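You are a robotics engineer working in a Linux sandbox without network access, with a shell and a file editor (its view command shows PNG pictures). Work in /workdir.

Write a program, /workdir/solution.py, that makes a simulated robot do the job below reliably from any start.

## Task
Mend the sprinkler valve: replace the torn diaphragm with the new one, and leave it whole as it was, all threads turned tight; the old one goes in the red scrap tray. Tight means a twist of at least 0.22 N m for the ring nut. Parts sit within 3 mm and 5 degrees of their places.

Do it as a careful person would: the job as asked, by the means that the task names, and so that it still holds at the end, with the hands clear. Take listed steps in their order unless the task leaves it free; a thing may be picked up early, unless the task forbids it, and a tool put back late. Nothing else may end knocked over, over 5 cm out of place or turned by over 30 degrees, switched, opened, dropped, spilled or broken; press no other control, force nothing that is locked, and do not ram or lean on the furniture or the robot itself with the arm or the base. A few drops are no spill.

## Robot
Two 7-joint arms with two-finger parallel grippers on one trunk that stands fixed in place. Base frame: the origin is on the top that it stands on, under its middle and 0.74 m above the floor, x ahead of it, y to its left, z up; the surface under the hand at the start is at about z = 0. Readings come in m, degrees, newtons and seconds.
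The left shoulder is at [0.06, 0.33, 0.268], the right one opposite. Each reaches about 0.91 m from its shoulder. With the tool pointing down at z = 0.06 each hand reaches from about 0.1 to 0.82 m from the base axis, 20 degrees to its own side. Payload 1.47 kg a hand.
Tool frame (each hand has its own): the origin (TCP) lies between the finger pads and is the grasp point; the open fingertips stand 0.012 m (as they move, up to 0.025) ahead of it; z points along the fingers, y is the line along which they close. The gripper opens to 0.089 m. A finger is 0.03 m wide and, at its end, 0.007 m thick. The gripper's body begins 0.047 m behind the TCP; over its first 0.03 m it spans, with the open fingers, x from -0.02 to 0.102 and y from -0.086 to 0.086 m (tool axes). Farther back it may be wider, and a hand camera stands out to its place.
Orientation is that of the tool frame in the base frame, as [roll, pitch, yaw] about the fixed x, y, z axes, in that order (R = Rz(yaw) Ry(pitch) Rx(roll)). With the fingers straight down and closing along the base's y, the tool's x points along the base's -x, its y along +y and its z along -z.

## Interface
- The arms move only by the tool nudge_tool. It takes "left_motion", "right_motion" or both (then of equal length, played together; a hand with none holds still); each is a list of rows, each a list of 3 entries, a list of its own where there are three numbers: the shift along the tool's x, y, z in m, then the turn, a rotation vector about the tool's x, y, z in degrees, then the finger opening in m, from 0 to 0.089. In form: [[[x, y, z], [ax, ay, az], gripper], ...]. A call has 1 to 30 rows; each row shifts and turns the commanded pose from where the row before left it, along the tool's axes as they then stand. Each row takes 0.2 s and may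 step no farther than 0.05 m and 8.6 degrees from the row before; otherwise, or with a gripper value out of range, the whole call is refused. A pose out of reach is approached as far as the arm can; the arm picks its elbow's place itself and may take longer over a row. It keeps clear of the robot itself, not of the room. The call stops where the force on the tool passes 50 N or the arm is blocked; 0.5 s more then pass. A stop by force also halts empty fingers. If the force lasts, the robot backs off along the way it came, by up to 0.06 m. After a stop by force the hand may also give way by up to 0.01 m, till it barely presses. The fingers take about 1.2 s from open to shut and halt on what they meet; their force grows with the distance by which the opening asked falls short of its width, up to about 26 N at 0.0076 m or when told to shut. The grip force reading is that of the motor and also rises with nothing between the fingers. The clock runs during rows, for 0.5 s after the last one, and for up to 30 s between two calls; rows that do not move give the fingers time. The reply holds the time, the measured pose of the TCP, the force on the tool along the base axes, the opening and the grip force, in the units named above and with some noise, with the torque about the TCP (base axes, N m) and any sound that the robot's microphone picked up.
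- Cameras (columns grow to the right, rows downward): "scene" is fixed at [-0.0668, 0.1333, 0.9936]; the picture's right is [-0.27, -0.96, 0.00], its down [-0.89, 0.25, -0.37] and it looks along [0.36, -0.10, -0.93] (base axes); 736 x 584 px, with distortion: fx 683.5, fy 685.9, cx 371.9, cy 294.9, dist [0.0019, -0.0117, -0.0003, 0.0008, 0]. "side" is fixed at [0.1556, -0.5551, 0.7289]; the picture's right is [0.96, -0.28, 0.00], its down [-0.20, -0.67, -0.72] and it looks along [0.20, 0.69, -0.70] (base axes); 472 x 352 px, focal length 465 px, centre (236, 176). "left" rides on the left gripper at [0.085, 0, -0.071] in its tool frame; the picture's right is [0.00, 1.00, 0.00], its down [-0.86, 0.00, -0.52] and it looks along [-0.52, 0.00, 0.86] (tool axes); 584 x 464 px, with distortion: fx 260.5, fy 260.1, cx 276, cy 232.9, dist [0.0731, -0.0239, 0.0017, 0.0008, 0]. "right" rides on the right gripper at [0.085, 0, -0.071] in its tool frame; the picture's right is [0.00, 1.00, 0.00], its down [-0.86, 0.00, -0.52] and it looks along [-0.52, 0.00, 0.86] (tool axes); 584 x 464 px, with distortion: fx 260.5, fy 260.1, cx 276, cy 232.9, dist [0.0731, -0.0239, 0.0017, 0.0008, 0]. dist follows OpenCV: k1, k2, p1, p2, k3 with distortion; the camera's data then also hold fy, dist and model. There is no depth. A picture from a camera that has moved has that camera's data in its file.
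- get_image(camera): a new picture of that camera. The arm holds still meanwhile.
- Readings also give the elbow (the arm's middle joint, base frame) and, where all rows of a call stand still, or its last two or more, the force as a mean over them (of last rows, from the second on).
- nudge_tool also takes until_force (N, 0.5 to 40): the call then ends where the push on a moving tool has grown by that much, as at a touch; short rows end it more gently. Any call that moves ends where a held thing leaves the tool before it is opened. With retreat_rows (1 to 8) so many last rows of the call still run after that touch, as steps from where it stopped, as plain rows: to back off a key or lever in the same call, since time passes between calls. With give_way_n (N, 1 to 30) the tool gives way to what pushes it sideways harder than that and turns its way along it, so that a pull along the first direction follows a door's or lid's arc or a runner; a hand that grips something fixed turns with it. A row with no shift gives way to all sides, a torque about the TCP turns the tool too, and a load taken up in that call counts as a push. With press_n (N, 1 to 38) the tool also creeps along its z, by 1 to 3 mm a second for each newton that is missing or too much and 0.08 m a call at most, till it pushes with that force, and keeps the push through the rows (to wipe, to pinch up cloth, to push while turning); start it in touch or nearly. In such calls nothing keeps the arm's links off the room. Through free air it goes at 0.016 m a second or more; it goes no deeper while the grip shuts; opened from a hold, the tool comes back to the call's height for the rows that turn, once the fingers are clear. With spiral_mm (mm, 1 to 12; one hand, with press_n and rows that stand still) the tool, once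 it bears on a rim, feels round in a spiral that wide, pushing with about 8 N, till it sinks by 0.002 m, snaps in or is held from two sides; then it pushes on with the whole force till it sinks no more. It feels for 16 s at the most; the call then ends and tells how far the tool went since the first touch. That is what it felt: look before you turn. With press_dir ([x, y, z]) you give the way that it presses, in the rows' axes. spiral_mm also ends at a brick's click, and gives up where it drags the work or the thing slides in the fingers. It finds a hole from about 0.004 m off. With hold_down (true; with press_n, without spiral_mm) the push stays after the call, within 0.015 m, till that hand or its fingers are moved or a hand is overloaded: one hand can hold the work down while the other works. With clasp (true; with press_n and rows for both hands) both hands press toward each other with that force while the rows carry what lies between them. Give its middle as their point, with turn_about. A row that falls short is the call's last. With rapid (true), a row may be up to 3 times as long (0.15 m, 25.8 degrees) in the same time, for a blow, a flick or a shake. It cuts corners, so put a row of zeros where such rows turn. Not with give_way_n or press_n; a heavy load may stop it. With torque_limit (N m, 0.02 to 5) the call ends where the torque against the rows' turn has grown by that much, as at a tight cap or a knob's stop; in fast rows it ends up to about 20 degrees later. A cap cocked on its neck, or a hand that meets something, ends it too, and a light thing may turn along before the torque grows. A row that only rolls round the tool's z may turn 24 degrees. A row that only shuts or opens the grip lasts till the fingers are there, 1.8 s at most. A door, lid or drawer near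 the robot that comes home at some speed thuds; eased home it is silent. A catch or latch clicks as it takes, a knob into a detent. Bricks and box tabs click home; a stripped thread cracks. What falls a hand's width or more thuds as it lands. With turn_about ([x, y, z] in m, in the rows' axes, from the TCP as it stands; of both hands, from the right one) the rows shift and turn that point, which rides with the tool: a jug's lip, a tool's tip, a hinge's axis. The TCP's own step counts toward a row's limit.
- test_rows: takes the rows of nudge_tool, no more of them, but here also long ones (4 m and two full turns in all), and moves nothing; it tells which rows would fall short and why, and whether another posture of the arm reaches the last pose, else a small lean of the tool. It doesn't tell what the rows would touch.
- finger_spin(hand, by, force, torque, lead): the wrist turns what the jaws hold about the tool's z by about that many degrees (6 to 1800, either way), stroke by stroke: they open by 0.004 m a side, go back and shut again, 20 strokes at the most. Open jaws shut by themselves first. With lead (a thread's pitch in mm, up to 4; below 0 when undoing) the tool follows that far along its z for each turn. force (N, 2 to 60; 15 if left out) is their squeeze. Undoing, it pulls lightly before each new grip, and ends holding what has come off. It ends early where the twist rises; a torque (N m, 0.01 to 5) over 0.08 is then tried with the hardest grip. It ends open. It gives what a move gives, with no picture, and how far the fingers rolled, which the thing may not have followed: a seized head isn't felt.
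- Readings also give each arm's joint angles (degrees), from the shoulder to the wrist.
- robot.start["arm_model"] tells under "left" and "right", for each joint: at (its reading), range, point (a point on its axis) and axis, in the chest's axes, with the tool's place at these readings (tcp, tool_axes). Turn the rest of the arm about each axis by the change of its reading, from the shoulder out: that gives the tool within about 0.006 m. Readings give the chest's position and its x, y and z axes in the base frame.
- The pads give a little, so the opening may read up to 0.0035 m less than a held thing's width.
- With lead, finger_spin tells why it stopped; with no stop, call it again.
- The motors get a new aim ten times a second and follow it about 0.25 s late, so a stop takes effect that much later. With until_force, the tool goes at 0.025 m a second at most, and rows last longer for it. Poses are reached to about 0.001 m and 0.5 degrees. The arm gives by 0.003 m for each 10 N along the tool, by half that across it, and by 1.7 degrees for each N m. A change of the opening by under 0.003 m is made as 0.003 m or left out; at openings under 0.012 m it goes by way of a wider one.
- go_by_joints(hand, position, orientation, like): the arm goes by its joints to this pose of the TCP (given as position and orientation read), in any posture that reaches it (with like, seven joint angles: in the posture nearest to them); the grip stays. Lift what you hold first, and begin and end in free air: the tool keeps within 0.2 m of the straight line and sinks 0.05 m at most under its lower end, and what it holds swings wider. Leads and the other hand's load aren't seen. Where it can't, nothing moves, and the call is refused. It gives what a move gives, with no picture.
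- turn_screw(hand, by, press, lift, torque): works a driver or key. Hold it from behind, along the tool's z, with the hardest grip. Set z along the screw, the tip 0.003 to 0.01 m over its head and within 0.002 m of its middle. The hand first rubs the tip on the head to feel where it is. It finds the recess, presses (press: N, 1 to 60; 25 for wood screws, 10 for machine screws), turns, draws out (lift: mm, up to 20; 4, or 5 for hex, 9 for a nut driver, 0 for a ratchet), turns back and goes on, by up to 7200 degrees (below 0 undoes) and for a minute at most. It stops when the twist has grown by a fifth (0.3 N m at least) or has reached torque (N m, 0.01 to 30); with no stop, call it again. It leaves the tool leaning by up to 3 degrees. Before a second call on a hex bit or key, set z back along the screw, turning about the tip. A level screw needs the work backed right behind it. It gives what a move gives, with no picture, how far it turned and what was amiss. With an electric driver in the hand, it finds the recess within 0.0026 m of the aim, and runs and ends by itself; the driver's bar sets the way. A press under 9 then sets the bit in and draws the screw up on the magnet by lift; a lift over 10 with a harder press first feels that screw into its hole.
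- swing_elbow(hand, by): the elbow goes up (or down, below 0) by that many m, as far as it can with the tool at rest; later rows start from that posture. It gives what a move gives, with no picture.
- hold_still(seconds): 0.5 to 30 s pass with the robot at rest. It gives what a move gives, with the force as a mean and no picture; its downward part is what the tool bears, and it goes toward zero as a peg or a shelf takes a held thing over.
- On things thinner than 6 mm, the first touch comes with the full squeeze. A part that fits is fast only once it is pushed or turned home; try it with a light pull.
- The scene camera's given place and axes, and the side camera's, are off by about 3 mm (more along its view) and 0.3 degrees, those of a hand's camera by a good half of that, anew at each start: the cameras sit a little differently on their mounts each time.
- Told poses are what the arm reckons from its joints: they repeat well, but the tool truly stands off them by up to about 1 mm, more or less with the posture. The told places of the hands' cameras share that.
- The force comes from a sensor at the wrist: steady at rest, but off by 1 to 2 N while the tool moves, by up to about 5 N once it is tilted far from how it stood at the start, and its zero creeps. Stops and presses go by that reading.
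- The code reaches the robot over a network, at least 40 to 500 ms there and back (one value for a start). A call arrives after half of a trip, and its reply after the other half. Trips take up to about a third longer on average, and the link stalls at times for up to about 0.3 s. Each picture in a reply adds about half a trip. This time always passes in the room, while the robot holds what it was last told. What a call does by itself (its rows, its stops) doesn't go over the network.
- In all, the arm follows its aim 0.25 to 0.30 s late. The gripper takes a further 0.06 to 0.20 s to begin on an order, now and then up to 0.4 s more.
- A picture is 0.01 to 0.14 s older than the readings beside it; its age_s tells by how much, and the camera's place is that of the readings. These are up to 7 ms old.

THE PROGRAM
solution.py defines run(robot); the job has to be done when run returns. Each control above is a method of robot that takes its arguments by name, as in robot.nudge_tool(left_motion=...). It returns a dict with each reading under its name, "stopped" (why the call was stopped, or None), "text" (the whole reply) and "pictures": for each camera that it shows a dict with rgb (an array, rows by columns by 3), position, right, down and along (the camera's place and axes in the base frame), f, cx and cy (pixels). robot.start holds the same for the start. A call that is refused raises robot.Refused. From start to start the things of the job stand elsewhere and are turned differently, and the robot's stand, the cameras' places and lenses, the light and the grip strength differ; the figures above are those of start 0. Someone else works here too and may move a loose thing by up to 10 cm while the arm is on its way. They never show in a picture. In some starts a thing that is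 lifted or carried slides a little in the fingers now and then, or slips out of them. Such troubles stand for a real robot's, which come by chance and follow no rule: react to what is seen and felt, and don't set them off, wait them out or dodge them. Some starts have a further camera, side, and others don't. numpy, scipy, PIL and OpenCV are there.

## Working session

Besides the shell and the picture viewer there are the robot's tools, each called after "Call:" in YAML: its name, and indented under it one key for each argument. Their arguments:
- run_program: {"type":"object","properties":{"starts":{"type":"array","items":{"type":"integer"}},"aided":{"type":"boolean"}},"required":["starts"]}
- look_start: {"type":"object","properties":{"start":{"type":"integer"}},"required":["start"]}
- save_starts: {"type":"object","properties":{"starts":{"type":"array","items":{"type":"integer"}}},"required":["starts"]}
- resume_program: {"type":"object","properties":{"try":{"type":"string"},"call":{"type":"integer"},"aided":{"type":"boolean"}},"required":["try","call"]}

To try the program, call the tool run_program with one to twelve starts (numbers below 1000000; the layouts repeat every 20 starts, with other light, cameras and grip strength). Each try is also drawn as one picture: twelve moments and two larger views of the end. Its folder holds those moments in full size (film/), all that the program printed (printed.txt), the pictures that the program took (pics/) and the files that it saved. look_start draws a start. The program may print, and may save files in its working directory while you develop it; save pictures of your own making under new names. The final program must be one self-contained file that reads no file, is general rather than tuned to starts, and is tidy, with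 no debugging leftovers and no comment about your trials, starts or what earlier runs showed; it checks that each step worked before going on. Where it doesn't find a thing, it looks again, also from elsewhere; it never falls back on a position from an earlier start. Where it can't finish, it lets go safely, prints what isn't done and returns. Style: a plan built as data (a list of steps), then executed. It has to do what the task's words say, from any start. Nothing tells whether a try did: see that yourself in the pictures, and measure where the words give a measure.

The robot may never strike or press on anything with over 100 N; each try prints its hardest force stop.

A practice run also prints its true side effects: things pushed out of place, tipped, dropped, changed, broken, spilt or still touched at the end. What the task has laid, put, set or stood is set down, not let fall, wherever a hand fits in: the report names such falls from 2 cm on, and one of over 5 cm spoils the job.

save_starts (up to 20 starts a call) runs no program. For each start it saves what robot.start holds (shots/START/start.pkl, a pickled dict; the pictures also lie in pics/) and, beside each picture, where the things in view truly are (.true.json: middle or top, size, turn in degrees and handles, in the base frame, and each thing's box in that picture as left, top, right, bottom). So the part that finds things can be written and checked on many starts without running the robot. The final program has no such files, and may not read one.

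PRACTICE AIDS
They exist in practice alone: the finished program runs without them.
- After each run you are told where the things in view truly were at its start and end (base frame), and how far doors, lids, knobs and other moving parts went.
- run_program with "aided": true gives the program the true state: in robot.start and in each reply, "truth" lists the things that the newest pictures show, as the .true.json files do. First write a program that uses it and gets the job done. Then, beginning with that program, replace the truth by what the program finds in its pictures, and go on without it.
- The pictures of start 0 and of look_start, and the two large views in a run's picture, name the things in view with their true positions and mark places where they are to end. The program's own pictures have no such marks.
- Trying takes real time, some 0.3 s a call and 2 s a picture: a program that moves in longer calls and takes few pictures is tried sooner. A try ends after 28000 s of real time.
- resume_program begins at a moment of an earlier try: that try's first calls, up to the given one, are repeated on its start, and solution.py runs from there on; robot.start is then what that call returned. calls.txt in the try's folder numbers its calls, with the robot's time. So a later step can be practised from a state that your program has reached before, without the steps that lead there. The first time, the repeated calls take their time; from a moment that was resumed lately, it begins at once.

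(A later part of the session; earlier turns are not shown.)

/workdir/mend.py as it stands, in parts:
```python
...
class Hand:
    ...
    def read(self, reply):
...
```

Call:
run_program:
  starts: [300,301,302,303,304,305,306,307,308,309,310,311]

```text
start 300: the program ran to its end; ended at 625 s after 328 calls; force stops 0; side effects: none; picture: runs/095_start300/film.png
truly, at the start (base frame, m): new diaphragm middle [0.185, -0.134, 0.014], turned 113.0 degrees; valve bonnet middle [0.33, 0.12, 0.107], turned -90.0 degrees; ring nut middle [0.33, 0.12, 0.082], turned -90.0 degrees; red scrap tray top [0.201, 0.051, 0.004], turned 56.0 degrees; leaflet middle [0.555, 0.246, 0.133], turned -80.0 degrees; red scrap tray middle [0.201, 0.051, 0.013], turned 56.0 degrees
truly, at the end (base frame, m): new diaphragm middle [0.331, 0.12, 0.084], turned 112.0 degrees; valve bonnet middle [0.33, 0.12, 0.107], turned -90.0 degrees; ring nut middle [0.33, 0.12, 0.082], turned 130.0 degrees; torn diaphragm middle [0.2, 0.051, 0.018], turned -90.0 degrees; red scrap tray top [0.201, 0.051, 0.004], turned 56.0 degrees; red scrap tray middle [0.201, 0.051, 0.013], turned 56.0 degrees; leaflet middle [0.555, 0.246, 0.133], turned -80.0 degrees
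tighten ring nut: the nut does not hold a steady twist; trying again
The nut holds a twist of 0.38 N m.
The valve is mended and tight, and the torn diaphragm is in the scrap tray.

start 301: the program ran to its end; ended at 497 s after 290 calls; force stops 0; side effects: none; picture: runs/095_start301/film.png
truly, at the start (base frame, m): new diaphragm middle [0.081, -0.055, 0.014], turned 25.0 degrees; valve bonnet middle [0.23, 0.02, 0.107], turned -90.0 degrees; ring nut middle [0.23, 0.02, 0.082], turned -90.0 degrees; red scrap tray top [0.29, -0.25, 0.004], turned -90.0 degrees; leaflet middle [0.461, 0.127, 0.133], turned -91.0 degrees; red scrap tray middle [0.29, -0.25, 0.013], turned -90.0 degrees
truly, at the end (base frame, m): new diaphragm middle [0.23, 0.02, 0.084], turned 10.0 degrees; valve bonnet middle [0.23, 0.02, 0.107], turned -91.0 degrees; ring nut middle [0.23, 0.02, 0.082], turned 131.0 degrees; torn diaphragm middle [0.291, -0.25, 0.018], turned -90.0 degrees; red scrap tray top [0.29, -0.25, 0.004], turned -90.0 degrees; leaflet middle [0.461, 0.127, 0.133], turned -91.0 degrees; red scrap tray middle [0.29, -0.25, 0.013], turned -90.0 degrees
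insert new diaphragm: it is not where it was; trying again
insert new diaphragm: it has to be taken anew, straight and by the main hand; trying again
The nut holds a twist of 0.35 N m.
The valve is mended and tight, and the torn diaphragm is in the scrap tray.

start 302: the program ran to its end; ended at 451 s after 267 calls; force stops 0; side effects: none; picture: runs/095_start302/film.png
truly, at the start (base frame, m): new diaphragm middle [0.188, -0.1, 0.014], turned 41.0 degrees; valve bonnet middle [0.38, 0.12, 0.107], turned -90.0 degrees; ring nut middle [0.38, 0.12, 0.082], turned -90.0 degrees; red scrap tray top [0.325, -0.149, 0.004], turned -165.0 degrees; red scrap tray middle [0.325, -0.149, 0.013], turned -165.0 degrees; leaflet middle [0.624, 0.082, 0.133], turned -106.0 degrees
truly, at the end (base frame, m): new diaphragm middle [0.38, 0.12, 0.084], turned 41.0 degrees; valve bonnet middle [0.38, 0.12, 0.107], turned -91.0 degrees; ring nut middle [0.38, 0.12, 0.082], turned 113.0 degrees; torn diaphragm middle [0.328, -0.149, 0.018], turned -90.0 degrees; red scrap tray top [0.325, -0.15, 0.004], turned -165.0 degrees; leaflet middle [0.624, 0.082, 0.133], turned -106.0 degrees; red scrap tray middle [0.325, -0.15, 0.013], turned -165.0 degrees
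The nut holds a twist of 0.45 N m.
The valve is mended and tight, and the torn diaphragm is in the scrap tray.

start 303: the program ran to its end; ended at 478 s after 324 calls; force stops 0; side effects: none; picture: runs/095_start303/film.png
truly, at the start (base frame, m): new diaphragm middle [0.126, -0.197, 0.014], turned 17.0 degrees; valve bonnet middle [0.23, 0.12, 0.107], turned -90.0 degrees; ring nut middle [0.23, 0.12, 0.082], turned -90.0 degrees; red scrap tray top [0.127, 0.087, 0.004], turned -96.0 degrees; leaflet middle [0.464, 0.17, 0.133], turned -94.0 degrees
truly, at the end (base frame, m): new diaphragm middle [0.23, 0.12, 0.084], turned 18.0 degrees; valve bonnet middle [0.23, 0.12, 0.107], turned -90.0 degrees; ring nut middle [0.23, 0.12, 0.082], turned 130.0 degrees; torn diaphragm middle [0.127, 0.087, 0.018], turned -90.0 degrees; red scrap tray top [0.127, 0.087, 0.004], turned -96.0 degrees; red scrap tray middle [0.127, 0.087, 0.013], turned -96.0 degrees; leaflet middle [0.464, 0.17, 0.133], turned -94.0 degrees
insert new diaphragm: it is not where it was; trying again
The nut holds a twist of 0.54 N m.
The valve is mended and tight, and the torn diaphragm is in the scrap tray.

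start 304: the program ran to its end; ended at 561 s after 327 calls; force stops 0; side effects: none; picture: runs/095_start304/film.png
truly, at the start (base frame, m): new diaphragm middle [0.143, 0.032, 0.014], turned -53.0 degrees; valve bonnet middle [0.23, 0.07, 0.107], turned -90.0 degrees; ring nut middle [0.23, 0.07, 0.082], turned -90.0 degrees; red scrap tray top [0.171, -0.208, 0.004], turned 108.0 degrees; leaflet middle [0.451, -0.006, 0.133], turned -108.0 degrees; red scrap tray middle [0.171, -0.208, 0.013], turned 108.0 degrees
truly, at the end (base frame, m): new diaphragm middle [0.23, 0.07, 0.084], turned -53.0 degrees; valve bonnet middle [0.23, 0.07, 0.107], turned -91.0 degrees; ring nut middle [0.23, 0.07, 0.082], turned 127.0 degrees; torn diaphragm middle [0.171, -0.208, 0.018], turned -89.0 degrees; red scrap tray top [0.171, -0.208, 0.004], turned 108.0 degrees; leaflet middle [0.451, -0.006, 0.133], turned -108.0 degrees; red scrap tray middle [0.171, -0.208, 0.013], turned 108.0 degrees
set aside spring: it slipped out of the fingers; trying again
insert spring: it has to be taken anew, straight and by the main hand; trying again
insert bonnet: it did not sink into its seat; trying again
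The nut holds a twist of 0.70 N m.
The valve is mended and tight, and the torn diaphragm is in the scrap tray.

start 305: the program ran to its end; ended at 528 s after 310 calls; force stops 0; side effects: none; picture: runs/095_start305/film.png
truly, at the start (base frame, m): new diaphragm middle [0.184, -0.094, 0.014], turned 170.0 degrees; valve bonnet middle [0.38, 0.12, 0.107], turned -90.0 degrees; ring nut middle [0.38, 0.12, 0.082], turned -90.0 degrees; red scrap tray top [0.4, -0.074, 0.004], turned 8.0 degrees; leaflet middle [0.604, 0.171, 0.133], turned -85.0 degrees; red scrap tray middle [0.4, -0.074, 0.013], turned 8.0 degrees
truly, at the end (base frame, m): new diaphragm middle [0.38, 0.12, 0.084], turned 171.0 degrees; valve bonnet middle [0.38, 0.12, 0.107], turned -110.0 degrees; ring nut middle [0.38, 0.12, 0.082], turned 114.0 degrees; torn diaphragm middle [0.401, -0.074, 0.018], turned -90.0 degrees; red scrap tray top [0.4, -0.074, 0.004], turned 8.0 degrees; leaflet middle [0.604, 0.171, 0.133], turned -85.0 degrees; red scrap tray middle [0.4, -0.074, 0.013], turned 8.0 degrees
insert spring: it is not between the fingers; trying again
insert spring: it has to be taken anew, straight and by the main hand; trying again
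insert bonnet: it slipped out of the fingers; trying again
insert bonnet: it has to be taken anew, straight and by the main hand; trying again
The nut holds a twist of 0.77 N m.
The valve is mended and tight, and the torn diaphragm is in the scrap tray.

start 306: the program ran to its end; ended at 484 s after 269 calls; force stops 0; side effects: none; picture: runs/095_start306/film.png
truly, at the start (base frame, m): new diaphragm middle [0.167, -0.023, 0.014], turned 138.0 degrees; valve bonnet middle [0.33, 0.12, 0.107], turned -90.0 degrees; ring nut middle [0.33, 0.12, 0.082], turned -90.0 degrees; red scrap tray top [0.346, -0.134, 0.004], turned 97.0 degrees; leaflet middle [0.557, 0.237, 0.133], turned -94.0 degrees; red scrap tray middle [0.346, -0.134, 0.013], turned 97.0 degrees
truly, at the end (base frame, m): new diaphragm middle [0.33, 0.12, 0.084], turned 138.0 degrees; valve bonnet middle [0.33, 0.12, 0.107], turned -91.0 degrees; ring nut middle [0.33, 0.12, 0.082], turned 129.0 degrees; torn diaphragm middle [0.347, -0.134, 0.018], turned -90.0 degrees; red scrap tray top [0.346, -0.135, 0.004], turned 97.0 degrees; leaflet middle [0.557, 0.237, 0.133], turned -94.0 degrees; red scrap tray middle [0.346, -0.135, 0.013], turned 97.0 degrees
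The nut holds a twist of 0.72 N m.
The valve is mended and tight, and the torn diaphragm is in the scrap tray.

start 307: the program ran to its end; ended at 459 s after 269 calls; force stops 0; side effects: none; picture: runs/095_start307/film.png
truly, at the start (base frame, m): new diaphragm middle [0.245, -0.023, 0.014], turned -110.0 degrees; valve bonnet middle [0.23, 0.17, 0.107], turned -90.0 degrees; ring nut middle [0.23, 0.17, 0.082], turned -90.0 degrees; red scrap tray top [0.114, -0.119, 0.004], turned -9.0 degrees; leaflet middle [0.475, 0.085, 0.133], turned -73.0 degrees
truly, at the end (base frame, m): new diaphragm middle [0.23, 0.17, 0.084], turned -104.0 degrees; valve bonnet middle [0.23, 0.17, 0.107], turned -90.0 degrees; ring nut middle [0.23, 0.17, 0.082], turned 129.0 degrees; torn diaphragm middle [0.115, -0.119, 0.018], turned -106.0 degrees; red scrap tray top [0.114, -0.119, 0.004], turned -9.0 degrees; leaflet middle [0.475, 0.085, 0.133], turned -73.0 degrees; red scrap tray middle [0.114, -0.119, 0.013], turned -9.0 degrees
insert new diaphragm: it is not between the fingers; trying again
insert new diaphragm: it has to be taken anew, straight and by the main hand; trying again
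The nut holds a twist of 0.35 N m.
The valve is mended and tight, and the torn diaphragm is in the scrap tray.

start 308: the program ran to its end; ended at 452 s after 259 calls; force stops 0; side effects: none; picture: runs/095_start308/film.png
truly, at the start (base frame, m): new diaphragm middle [0.231, -0.328, 0.014], turned -93.0 degrees; valve bonnet middle [0.23, 0.07, 0.107], turned -90.0 degrees; ring nut middle [0.23, 0.07, 0.082], turned -90.0 degrees; red scrap tray top [0.258, -0.146, 0.004], turned -6.0 degrees; leaflet middle [0.485, 0.102, 0.133], turned -99.0 degrees; red scrap tray middle [0.258, -0.146, 0.013], turned -6.0 degrees
truly, at the end (base frame, m): new diaphragm middle [0.23, 0.07, 0.084], turned -93.0 degrees; valve bonnet middle [0.23, 0.07, 0.107], turned -90.0 degrees; ring nut middle [0.23, 0.07, 0.082], turned 130.0 degrees; torn diaphragm middle [0.259, -0.147, 0.018], turned -89.0 degrees; red scrap tray top [0.258, -0.146, 0.004], turned -6.0 degrees; leaflet middle [0.485, 0.102, 0.133], turned -99.0 degrees; red scrap tray middle [0.258, -0.146, 0.013], turned -6.0 degrees
The nut holds a twist of 0.45 N m.
The valve is mended and tight, and the torn diaphragm is in the scrap tray.

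start 309: the program ran to its end; ended at 462 s after 281 calls; force stops 0; side effects: none; picture: runs/095_start309/film.png
truly, at the start (base frame, m): new diaphragm middle [0.171, -0.042, 0.014], turned 89.0 degrees; valve bonnet middle [0.28, 0.12, 0.107], turned -90.0 degrees; ring nut middle [0.28, 0.12, 0.082], turned -90.0 degrees; red scrap tray top [0.225, -0.16, 0.004], turned -175.0 degrees; leaflet middle [0.556, 0.007, 0.133], turned -90.0 degrees; red scrap tray middle [0.225, -0.16, 0.013], turned -175.0 degrees
truly, at the end (base frame, m): new diaphragm middle [0.28, 0.12, 0.084], turned 89.0 degrees; valve bonnet middle [0.28, 0.12, 0.107], turned -90.0 degrees; ring nut middle [0.28, 0.12, 0.082], turned 130.0 degrees; torn diaphragm middle [0.226, -0.161, 0.018], turned -91.0 degrees; red scrap tray top [0.225, -0.16, 0.004], turned -175.0 degrees; leaflet middle [0.556, 0.007, 0.133], turned -90.0 degrees; red scrap tray middle [0.225, -0.16, 0.013], turned -175.0 degrees
insert new diaphragm: it is not where it was; trying again
insert spring: it is not between the fingers; trying again
insert spring: it has to be taken anew, straight and by the main hand; trying again
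The nut holds a twist of 0.66 N m.
The valve is mended and tight, and the torn diaphragm is in the scrap tray.

start 310: the program ran to its end; ended at 526 s after 289 calls; force stops 0; side effects: none; picture: runs/095_start310/film.png
truly, at the start (base frame, m): new diaphragm middle [0.089, -0.048, 0.014], turned 15.0 degrees; valve bonnet middle [0.23, 0.17, 0.107], turned -90.0 degrees; ring nut middle [0.23, 0.17, 0.082], turned -90.0 degrees; red scrap tray top [0.202, -0.103, 0.004], turned 90.0 degrees; leaflet middle [0.453, 0.2, 0.133], turned -76.0 degrees; red scrap tray middle [0.202, -0.103, 0.013], turned 90.0 degrees
truly, at the end (base frame, m): valve bonnet middle [0.23, 0.17, 0.107], turned -91.0 degrees; ring nut middle [0.23, 0.17, 0.082], turned 114.0 degrees; torn diaphragm middle [0.203, -0.102, 0.018], turned -89.0 degrees; red scrap tray top [0.202, -0.103, 0.004], turned 90.0 degrees; leaflet middle [0.453, 0.2, 0.133], turned -76.0 degrees; red scrap tray middle [0.202, -0.103, 0.013], turned 90.0 degrees
insert new diaphragm: it is not where it was; trying again
insert new diaphragm: it has to be taken anew, straight and by the main hand; trying again
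insert bonnet: it is not where it was; trying again
The nut holds a twist of 0.49 N m.
The valve is mended and tight, and the torn diaphragm is in the scrap tray.

start 311: the program ran to its end; ended at 563 s after 268 calls; force stops 0; side effects: none; picture: runs/095_start311/film.png
truly, at the start (base frame, m): new diaphragm middle [0.221, -0.166, 0.014], turned -31.0 degrees; valve bonnet middle [0.28, 0.07, 0.107], turned -90.0 degrees; ring nut middle [0.28, 0.07, 0.082], turned -90.0 degrees; red scrap tray top [0.34, -0.2, 0.004], turned -90.0 degrees; leaflet middle [0.544, 0.143, 0.133], turned -102.0 degrees; red scrap tray middle [0.34, -0.2, 0.013], turned -90.0 degrees
truly, at the end (base frame, m): new diaphragm middle [0.28, 0.07, 0.084], turned -32.0 degrees; valve bonnet middle [0.28, 0.07, 0.107], turned -91.0 degrees; ring nut middle [0.28, 0.07, 0.082], turned 129.0 degrees; torn diaphragm middle [0.341, -0.199, 0.018], turned -90.0 degrees; red scrap tray top [0.34, -0.2, 0.004], turned -90.0 degrees; leaflet middle [0.544, 0.143, 0.133], turned -102.0 degrees; red scrap tray middle [0.34, -0.2, 0.013], turned -90.0 degrees
insert new diaphragm: it is not where it was; trying again
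The nut holds a twist of 0.46 N m.
The valve is mended and tight, and the torn diaphragm is in the scrap tray.
```

```bash
cd /workdir; ls runs/095_start310 runs/095_start310/film
```

```text
runs/095_start310:
calls.txt
film
film.png
pics
printed.txt
solution.py

runs/095_start310/film:
00_0s.png
01_28s.png
02_55s.png
03_78s.png
04_108s.png
05_142s.png
06_187s.png
07_238s.png
08_298s.png
09_355s.png
10_448s.png
11_526s.png
```

View /workdir/runs/095_start310/film.png

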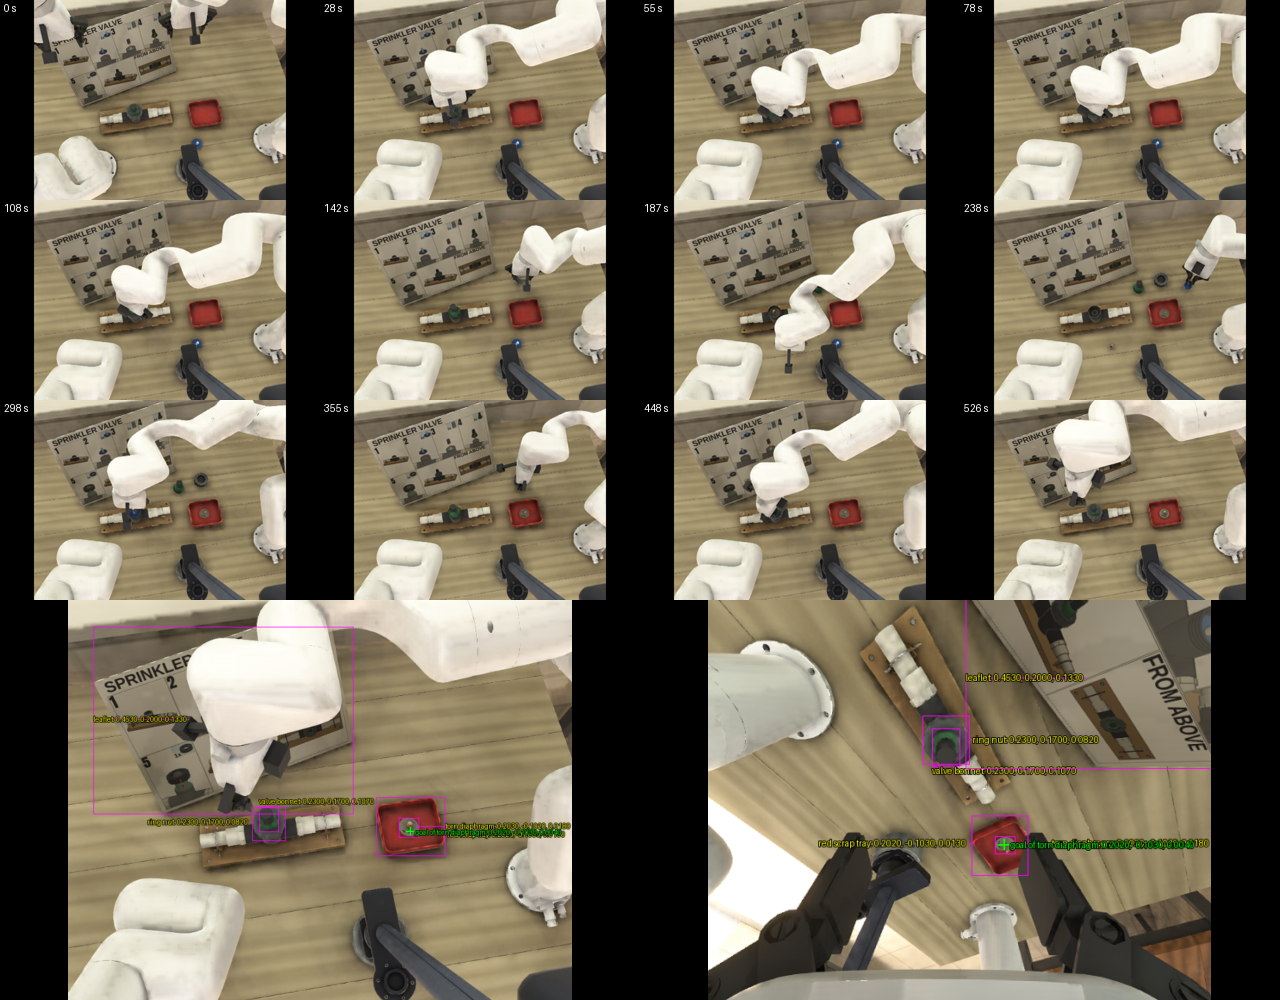

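View /workdir/runs/095_start308/film.png

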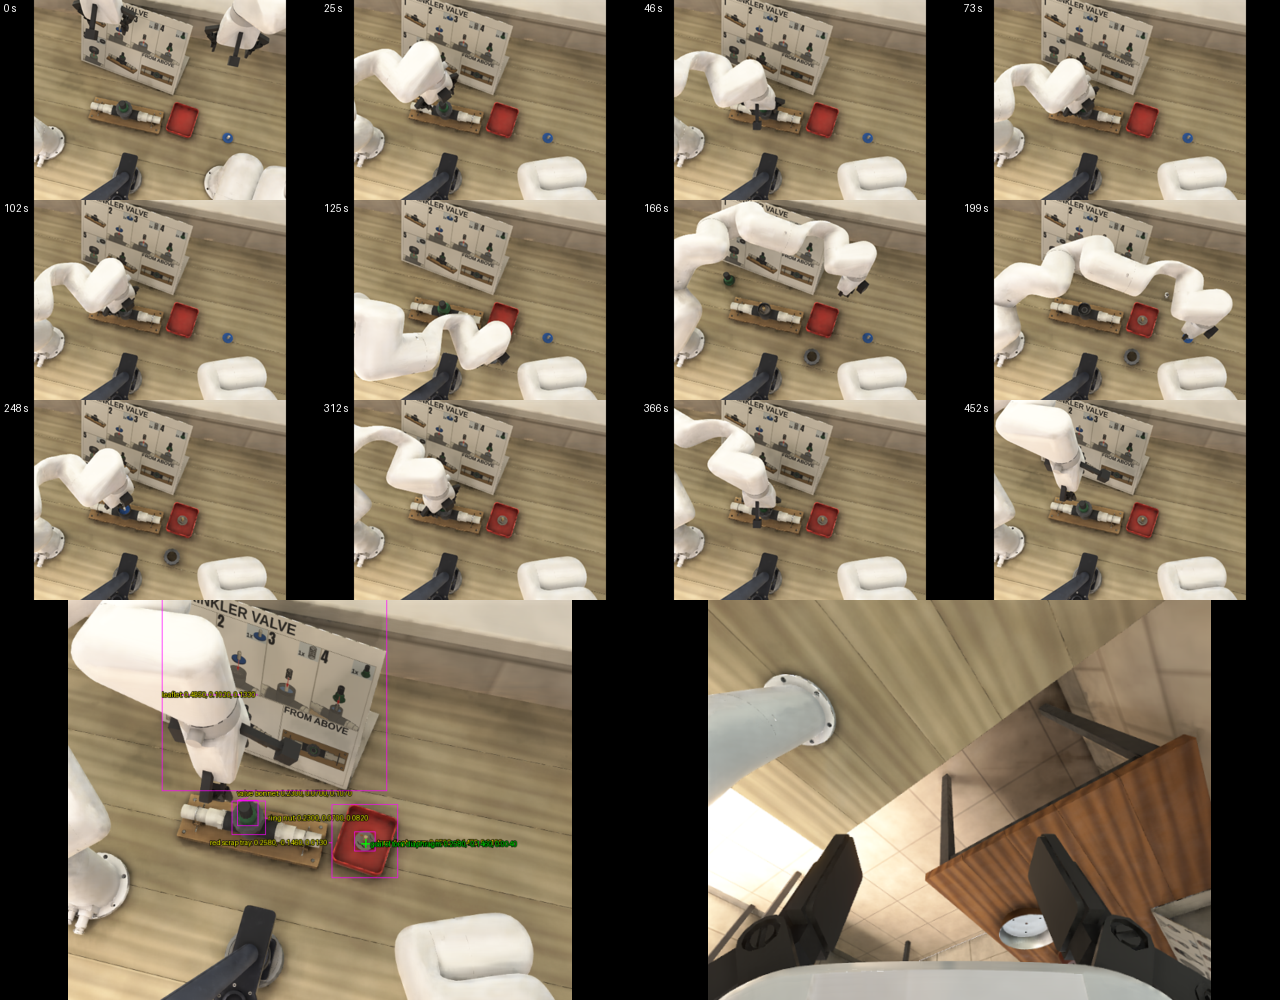

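Call:
run_program:
  starts: [312,313,314,315,316,317,318,319,320,321,322,323]

```text
start 312: the program ran to its end; ended at 469 s after 254 calls; force stops 0; side effects: none; picture: runs/096_start312/film.png
truly, at the start (base frame, m): new diaphragm middle [0.327, 0.154, 0.014], turned -153.0 degrees; valve bonnet middle [0.23, 0.22, 0.107], turned -90.0 degrees; ring nut middle [0.23, 0.22, 0.082], turned -90.0 degrees; red scrap tray top [0.29, -0.05, 0.004], turned -90.0 degrees; leaflet middle [0.513, 0.301, 0.133], turned -86.0 degrees; red scrap tray middle [0.29, -0.05, 0.013], turned -90.0 degrees
truly, at the end (base frame, m): new diaphragm middle [0.23, 0.22, 0.084], turned -153.0 degrees; valve bonnet middle [0.23, 0.22, 0.107], turned -91.0 degrees; ring nut middle [0.23, 0.22, 0.082], turned 113.0 degrees; torn diaphragm middle [0.292, -0.049, 0.018], turned -90.0 degrees; red scrap tray top [0.29, -0.05, 0.004], turned -90.0 degrees; leaflet middle [0.513, 0.301, 0.133], turned -86.0 degrees; red scrap tray middle [0.29, -0.05, 0.013], turned -90.0 degrees
The nut holds a twist of 0.80 N m.
The valve is mended and tight, and the torn diaphragm is in the scrap tray.

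start 313: the program ran to its end; ended at 436 s after 256 calls; force stops 0; side effects: none; picture: runs/096_start313/film.png
truly, at the start (base frame, m): new diaphragm middle [0.212, -0.009, 0.014], turned 147.0 degrees; valve bonnet middle [0.38, 0.12, 0.107], turned -90.0 degrees; ring nut middle [0.38, 0.12, 0.082], turned -90.0 degrees; red scrap tray top [0.282, -0.142, 0.004], turned -131.0 degrees; leaflet middle [0.607, 0.096, 0.133], turned -106.0 degrees
truly, at the end (base frame, m): new diaphragm middle [0.38, 0.12, 0.084], turned 146.0 degrees; valve bonnet middle [0.38, 0.12, 0.107], turned -92.0 degrees; ring nut middle [0.38, 0.12, 0.082], turned 130.0 degrees; torn diaphragm middle [0.281, -0.142, 0.018], turned -105.0 degrees; red scrap tray top [0.282, -0.142, 0.004], turned -131.0 degrees; leaflet middle [0.607, 0.096, 0.133], turned -106.0 degrees; red scrap tray middle [0.282, -0.142, 0.013], turned -131.0 degrees
The nut holds a twist of 0.60 N m.
The valve is mended and tight, and the torn diaphragm is in the scrap tray.

start 314: the program ran to its end; ended at 528 s after 254 calls; force stops 0; side effects: none; picture: runs/096_start314/film.png
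truly, at the start (base frame, m): new diaphragm middle [0.289, -0.11, 0.014], turned -34.0 degrees; valve bonnet middle [0.33, 0.12, 0.107], turned -90.0 degrees; ring nut middle [0.33, 0.12, 0.082], turned -90.0 degrees; red scrap tray top [0.39, -0.15, 0.004], turned -90.0 degrees; leaflet middle [0.541, 0.233, 0.133], turned -91.0 degrees; red scrap tray middle [0.39, -0.15, 0.013], turned -90.0 degrees
truly, at the end (base frame, m): new diaphragm middle [0.33, 0.12, 0.084], turned -34.0 degrees; valve bonnet middle [0.33, 0.12, 0.107], turned -89.0 degrees; ring nut middle [0.33, 0.12, 0.082], turned 115.0 degrees; torn diaphragm middle [0.391, -0.151, 0.018], turned -90.0 degrees; red scrap tray top [0.39, -0.15, 0.004], turned -90.0 degrees; leaflet middle [0.541, 0.233, 0.133], turned -91.0 degrees; red scrap tray middle [0.39, -0.15, 0.013], turned -90.0 degrees
The nut holds a twist of 0.63 N m.
The valve is mended and tight, and the torn diaphragm is in the scrap tray.

start 315: the program ran to its end; ended at 493 s after 253 calls; force stops 0; side effects: none; picture: runs/096_start315/film.png
truly, at the start (base frame, m): new diaphragm middle [0.147, 0.031, 0.014], turned 69.0 degrees; valve bonnet middle [0.23, 0.07, 0.107], turned -90.0 degrees; ring nut middle [0.23, 0.07, 0.082], turned -90.0 degrees; red scrap tray top [0.186, -0.182, 0.004], turned -153.0 degrees; leaflet middle [0.472, -0.028, 0.133], turned -100.0 degrees
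truly, at the end (base frame, m): new diaphragm middle [0.23, 0.07, 0.084], turned 69.0 degrees; valve bonnet middle [0.23, 0.07, 0.107], turned -90.0 degrees; ring nut middle [0.23, 0.07, 0.082], turned 130.0 degrees; torn diaphragm middle [0.186, -0.182, 0.018], turned -90.0 degrees; red scrap tray top [0.186, -0.182, 0.004], turned -153.0 degrees; leaflet middle [0.472, -0.028, 0.133], turned -100.0 degrees; red scrap tray middle [0.186, -0.182, 0.013], turned -153.0 degrees
The nut holds a twist of 0.57 N m.
The valve is mended and tight, and the torn diaphragm is in the scrap tray.

start 316: the program ran to its end; ended at 494 s after 284 calls; force stops 0; side effects: none; picture: runs/096_start316/film.png
truly, at the start (base frame, m): new diaphragm middle [0.128, -0.024, 0.014], turned 162.0 degrees; valve bonnet middle [0.33, 0.12, 0.107], turned -90.0 degrees; ring nut middle [0.33, 0.12, 0.082], turned -90.0 degrees; red scrap tray top [0.279, -0.174, 0.004], turned 150.0 degrees; leaflet middle [0.575, 0.032, 0.133], turned -93.0 degrees; red scrap tray middle [0.279, -0.174, 0.013], turned 150.0 degrees
truly, at the end (base frame, m): new diaphragm middle [0.33, 0.12, 0.084], turned 161.0 degrees; valve bonnet middle [0.33, 0.12, 0.107], turned -90.0 degrees; ring nut middle [0.33, 0.12, 0.082], turned 130.0 degrees; torn diaphragm middle [0.279, -0.174, 0.018], turned -90.0 degrees; red scrap tray top [0.279, -0.174, 0.004], turned 150.0 degrees; leaflet middle [0.575, 0.032, 0.133], turned -93.0 degrees; red scrap tray middle [0.279, -0.174, 0.013], turned 150.0 degrees
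set aside spring: it slipped out of the fingers; trying again
insert spring: something is in the way on the table; trying again
insert spring: it has to be taken anew, straight and by the main hand; trying again
The nut holds a twist of 0.36 N m.
The valve is mended and tight, and the torn diaphragm is in the scrap tray.

start 317: the program ran to its end; ended at 572 s after 284 calls; force stops 0; side effects: none; picture: runs/096_start317/film.png
truly, at the start (base frame, m): new diaphragm middle [0.061, -0.209, 0.014], turned 3.0 degrees; valve bonnet middle [0.18, 0.07, 0.107], turned -90.0 degrees; ring nut middle [0.18, 0.07, 0.082], turned -90.0 degrees; red scrap tray top [0.24, -0.2, 0.004], turned -90.0 degrees; leaflet middle [0.391, 0.101, 0.133], turned -96.0 degrees; red scrap tray middle [0.24, -0.2, 0.013], turned -90.0 degrees
truly, at the end (base frame, m): new diaphragm middle [0.18, 0.07, 0.084], turned 168.0 degrees; valve bonnet middle [0.18, 0.07, 0.107], turned -90.0 degrees; ring nut middle [0.18, 0.07, 0.082], turned 129.0 degrees; torn diaphragm middle [0.24, -0.198, 0.018], turned -90.0 degrees; red scrap tray top [0.24, -0.2, 0.004], turned -90.0 degrees; leaflet middle [0.391, 0.101, 0.133], turned -96.0 degrees; red scrap tray middle [0.24, -0.2, 0.013], turned -90.0 degrees
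insert new diaphragm: it has to be taken anew, straight and by the main hand; trying again
The nut holds a twist of 0.51 N m.
The valve is mended and tight, and the torn diaphragm is in the scrap tray.

start 318: the program ran to its end; ended at 457 s after 260 calls; force stops 0; side effects: none; picture: runs/096_start318/film.png
truly, at the start (base frame, m): new diaphragm middle [0.316, 0.018, 0.014], turned 141.0 degrees; valve bonnet middle [0.23, 0.07, 0.107], turned -90.0 degrees; ring nut middle [0.23, 0.07, 0.082], turned -90.0 degrees; red scrap tray top [0.29, -0.2, 0.004], turned -90.0 degrees; leaflet middle [0.494, 0.038, 0.133], turned -80.0 degrees; red scrap tray middle [0.29, -0.2, 0.013], turned -90.0 degrees
truly, at the end (base frame, m): new diaphragm middle [0.23, 0.07, 0.084], turned 141.0 degrees; valve bonnet middle [0.23, 0.07, 0.107], turned -90.0 degrees; ring nut middle [0.23, 0.07, 0.082], turned 130.0 degrees; torn diaphragm middle [0.29, -0.199, 0.018], turned -91.0 degrees; red scrap tray top [0.29, -0.2, 0.004], turned -90.0 degrees; leaflet middle [0.494, 0.038, 0.133], turned -80.0 degrees; red scrap tray middle [0.29, -0.2, 0.013], turned -90.0 degrees
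insert new diaphragm: it is not where it was; trying again
The nut holds a twist of 0.56 N m.
The valve is mended and tight, and the torn diaphragm is in the scrap tray.

start 319: the program ran to its end; ended at 502 s after 282 calls; force stops 0; side effects: none; picture: runs/096_start319/film.png
truly, at the start (base frame, m): new diaphragm middle [0.369, -0.095, 0.014], turned 77.0 degrees; valve bonnet middle [0.28, 0.07, 0.107], turned -90.0 degrees; ring nut middle [0.28, 0.07, 0.082], turned -90.0 degrees; red scrap tray top [0.172, -0.125, 0.004], turned -45.0 degrees; leaflet middle [0.538, 0.144, 0.133], turned -89.0 degrees; red scrap tray middle [0.172, -0.125, 0.013], turned -45.0 degrees
truly, at the end (base frame, m): new diaphragm middle [0.28, 0.07, 0.084], turned 77.0 degrees; valve bonnet middle [0.28, 0.07, 0.107], turned -90.0 degrees; ring nut middle [0.28, 0.07, 0.082], turned 130.0 degrees; torn diaphragm middle [0.171, -0.125, 0.018], turned -90.0 degrees; red scrap tray top [0.172, -0.125, 0.004], turned -45.0 degrees; leaflet middle [0.538, 0.144, 0.133], turned -89.0 degrees; red scrap tray middle [0.172, -0.125, 0.013], turned -45.0 degrees
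The nut holds a twist of 0.74 N m.
The valve is mended and tight, and the torn diaphragm is in the scrap tray.

start 320: the program ran to its end; ended at 492 s after 269 calls; force stops 0; side effects: none; picture: runs/096_start320/film.png
truly, at the start (base frame, m): new diaphragm middle [0.185, -0.134, 0.014], turned 113.0 degrees; valve bonnet middle [0.33, 0.12, 0.107], turned -90.0 degrees; ring nut middle [0.33, 0.12, 0.082], turned -90.0 degrees; red scrap tray top [0.201, 0.051, 0.004], turned 56.0 degrees; red scrap tray middle [0.201, 0.051, 0.013], turned 56.0 degrees; leaflet middle [0.555, 0.246, 0.133], turned -80.0 degrees
truly, at the end (base frame, m): new diaphragm middle [0.33, 0.12, 0.084], turned 108.0 degrees; valve bonnet middle [0.33, 0.12, 0.107], turned -91.0 degrees; ring nut middle [0.33, 0.12, 0.082], turned 111.0 degrees; torn diaphragm middle [0.2, 0.051, 0.018], turned -89.0 degrees; red scrap tray top [0.201, 0.051, 0.004], turned 56.0 degrees; red scrap tray middle [0.201, 0.051, 0.013], turned 56.0 degrees; leaflet middle [0.555, 0.246, 0.133], turned -80.0 degrees
insert new diaphragm: it is not where it was; trying again
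The nut holds a twist of 0.55 N m.
The valve is mended and tight, and the torn diaphragm is in the scrap tray.

start 321: the program ran to its end; ended at 513 s after 259 calls; force stops 0; side effects: none; picture: runs/096_start321/film.png
truly, at the start (base frame, m): new diaphragm middle [0.081, -0.055, 0.014], turned 25.0 degrees; valve bonnet middle [0.23, 0.02, 0.107], turned -90.0 degrees; ring nut middle [0.23, 0.02, 0.082], turned -90.0 degrees; red scrap tray top [0.29, -0.25, 0.004], turned -90.0 degrees; leaflet middle [0.461, 0.127, 0.133], turned -91.0 degrees; red scrap tray middle [0.29, -0.25, 0.013], turned -90.0 degrees
truly, at the end (base frame, m): new diaphragm middle [0.23, 0.02, 0.084], turned 11.0 degrees; valve bonnet middle [0.23, 0.02, 0.107], turned -90.0 degrees; ring nut middle [0.23, 0.02, 0.082], turned 130.0 degrees; torn diaphragm middle [0.291, -0.248, 0.018], turned -89.0 degrees; red scrap tray top [0.29, -0.25, 0.004], turned -90.0 degrees; leaflet middle [0.461, 0.127, 0.133], turned -91.0 degrees; red scrap tray middle [0.29, -0.25, 0.013], turned -90.0 degrees
insert new diaphragm: it has to be taken anew, straight and by the main hand; trying again
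The nut holds a twist of 0.42 N m.
The valve is mended and tight, and the torn diaphragm is in the scrap tray.

start 322: the program ran to its end; ended at 656 s after 351 calls; force stops 0; side effects: none; picture: runs/096_start322/film.png
truly, at the start (base frame, m): new diaphragm middle [0.188, -0.1, 0.014], turned 41.0 degrees; valve bonnet middle [0.38, 0.12, 0.107], turned -90.0 degrees; ring nut middle [0.38, 0.12, 0.082], turned -90.0 degrees; red scrap tray top [0.325, -0.149, 0.004], turned -165.0 degrees; red scrap tray middle [0.325, -0.149, 0.013], turned -165.0 degrees; leaflet middle [0.624, 0.083, 0.133], turned -106.0 degrees
truly, at the end (base frame, m): new diaphragm middle [0.38, 0.12, 0.084], turned 44.0 degrees; valve bonnet middle [0.38, 0.12, 0.107], turned -91.0 degrees; ring nut middle [0.38, 0.12, 0.082], turned 115.0 degrees; torn diaphragm middle [0.327, -0.149, 0.018], turned -90.0 degrees; red scrap tray top [0.325, -0.149, 0.004], turned -165.0 degrees; leaflet middle [0.624, 0.083, 0.133], turned -106.0 degrees; red scrap tray middle [0.325, -0.149, 0.013], turned -165.0 degrees
tighten ring nut: the nut does not hold a steady twist; trying again
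The nut holds a twist of 0.69 N m.
The valve is mended and tight, and the torn diaphragm is in the scrap tray.

start 323: the program ran to its end; ended at 533 s after 357 calls; force stops 0; side effects: none; picture: runs/096_start323/film.png
truly, at the start (base frame, m): new diaphragm middle [0.126, -0.197, 0.014], turned 17.0 degrees; valve bonnet middle [0.23, 0.12, 0.107], turned -90.0 degrees; ring nut middle [0.23, 0.12, 0.082], turned -90.0 degrees; red scrap tray top [0.127, 0.087, 0.004], turned -96.0 degrees; leaflet middle [0.464, 0.17, 0.133], turned -94.0 degrees
truly, at the end (base frame, m): new diaphragm middle [0.23, 0.119, 0.084], turned 12.0 degrees; valve bonnet middle [0.23, 0.12, 0.107], turned 54.0 degrees; ring nut middle [0.23, 0.12, 0.082], turned 129.0 degrees; torn diaphragm middle [0.127, 0.086, 0.018], turned -90.0 degrees; red scrap tray top [0.127, 0.087, 0.004], turned -96.0 degrees; red scrap tray middle [0.127, 0.087, 0.013], turned -96.0 degrees; leaflet middle [0.468, 0.17, 0.133], turned -95.0 degrees
set aside bonnet: it slipped out of the fingers; trying again
set aside bonnet: the fingers did not get hold of it; trying again
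insert new diaphragm: it has to be taken anew, straight and by the main hand; trying again
insert bonnet: it has to be taken anew, straight and by the main hand; trying again
The nut holds a twist of 0.61 N m.
The valve is mended and tight, and the torn diaphragm is in the scrap tray.
```

```bash
cd /workdir; cmp mend.py solution.py && cmp solution.py runs/096_start323/solution.py && echo "same file as tried"; grep -h "holds a twist" runs/09[56]_*/printed.txt | awk '{print $7}' | sort -n | sed -n '1p;$p'; grep -l "slipped" runs/09[56]_*/printed.txt; grep -l "steady twist" runs/09[56]_*/printed.txt; grep -L "is mended" runs/09[56]_*/printed.txt; python3 - <<'EOF'
import ast, re
src = open('solution.py').read(); tree = ast.parse(src)
names = [n.name for n in ast.walk(tree) if isinstance(n, (ast.FunctionDef, ast.ClassDef))]
names += [t.id for n in tree.body if isinstance(n, ast.Assign) for t in n.targets if isinstance(t, ast.Name)]
print("unused:", [n for n in names if len(re.findall(r'\b%s\b' % n, src)) < 2])
print("prints:", [l.strip()[:70] for l in src.split('\n') if 'print(' in l])
print("suspect words:", re.findall(r'(?i)\b(truth|debug|trial|pickle|imwrite|sleep|todo)\b|open\(', src))
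EOF
```

```text
same file as tried
0.35
0.80
runs/095_start304/printed.txt
runs/095_start305/printed.txt
runs/096_start316/printed.txt
runs/096_start323/printed.txt
runs/095_start300/printed.txt
runs/096_start322/printed.txt
unused: []
prints: ['print(f"The nut holds a twist of {min(twists):.2f} N m.")', 'print(f"{describe(action, name)}: {trouble}; trying again")', 'print(f"Stopped at \'{describe(*step)}\': {trouble}.")', 'print("Not done: " + ", ".join(describe(*rest) for rest in PLAN[index:', 'print("The valve is mended and tight, and the torn diaphragm is in the']
suspect words: []
```

View /workdir/runs/096_start323/film.png

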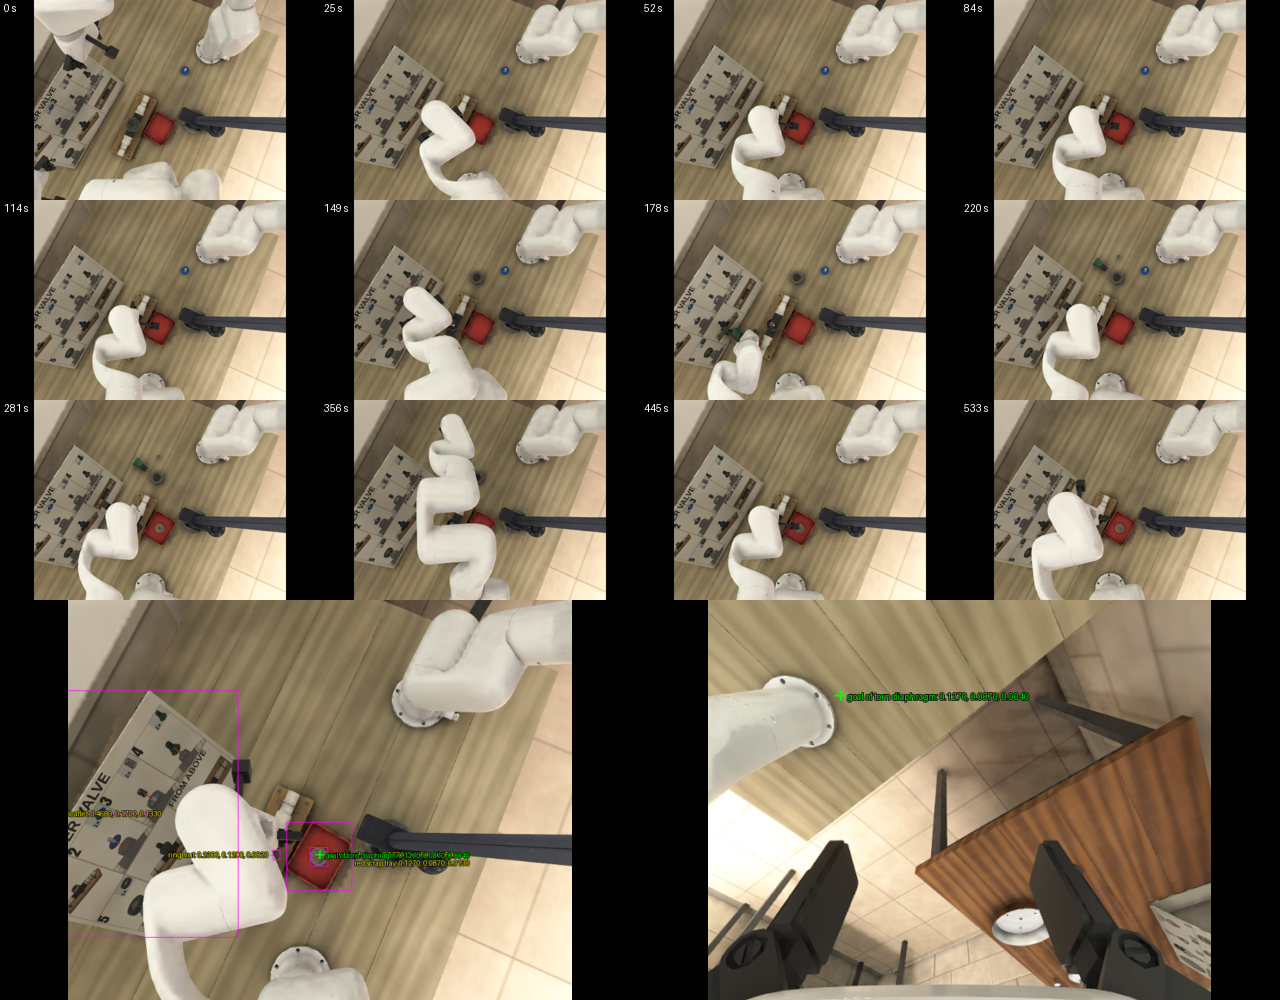

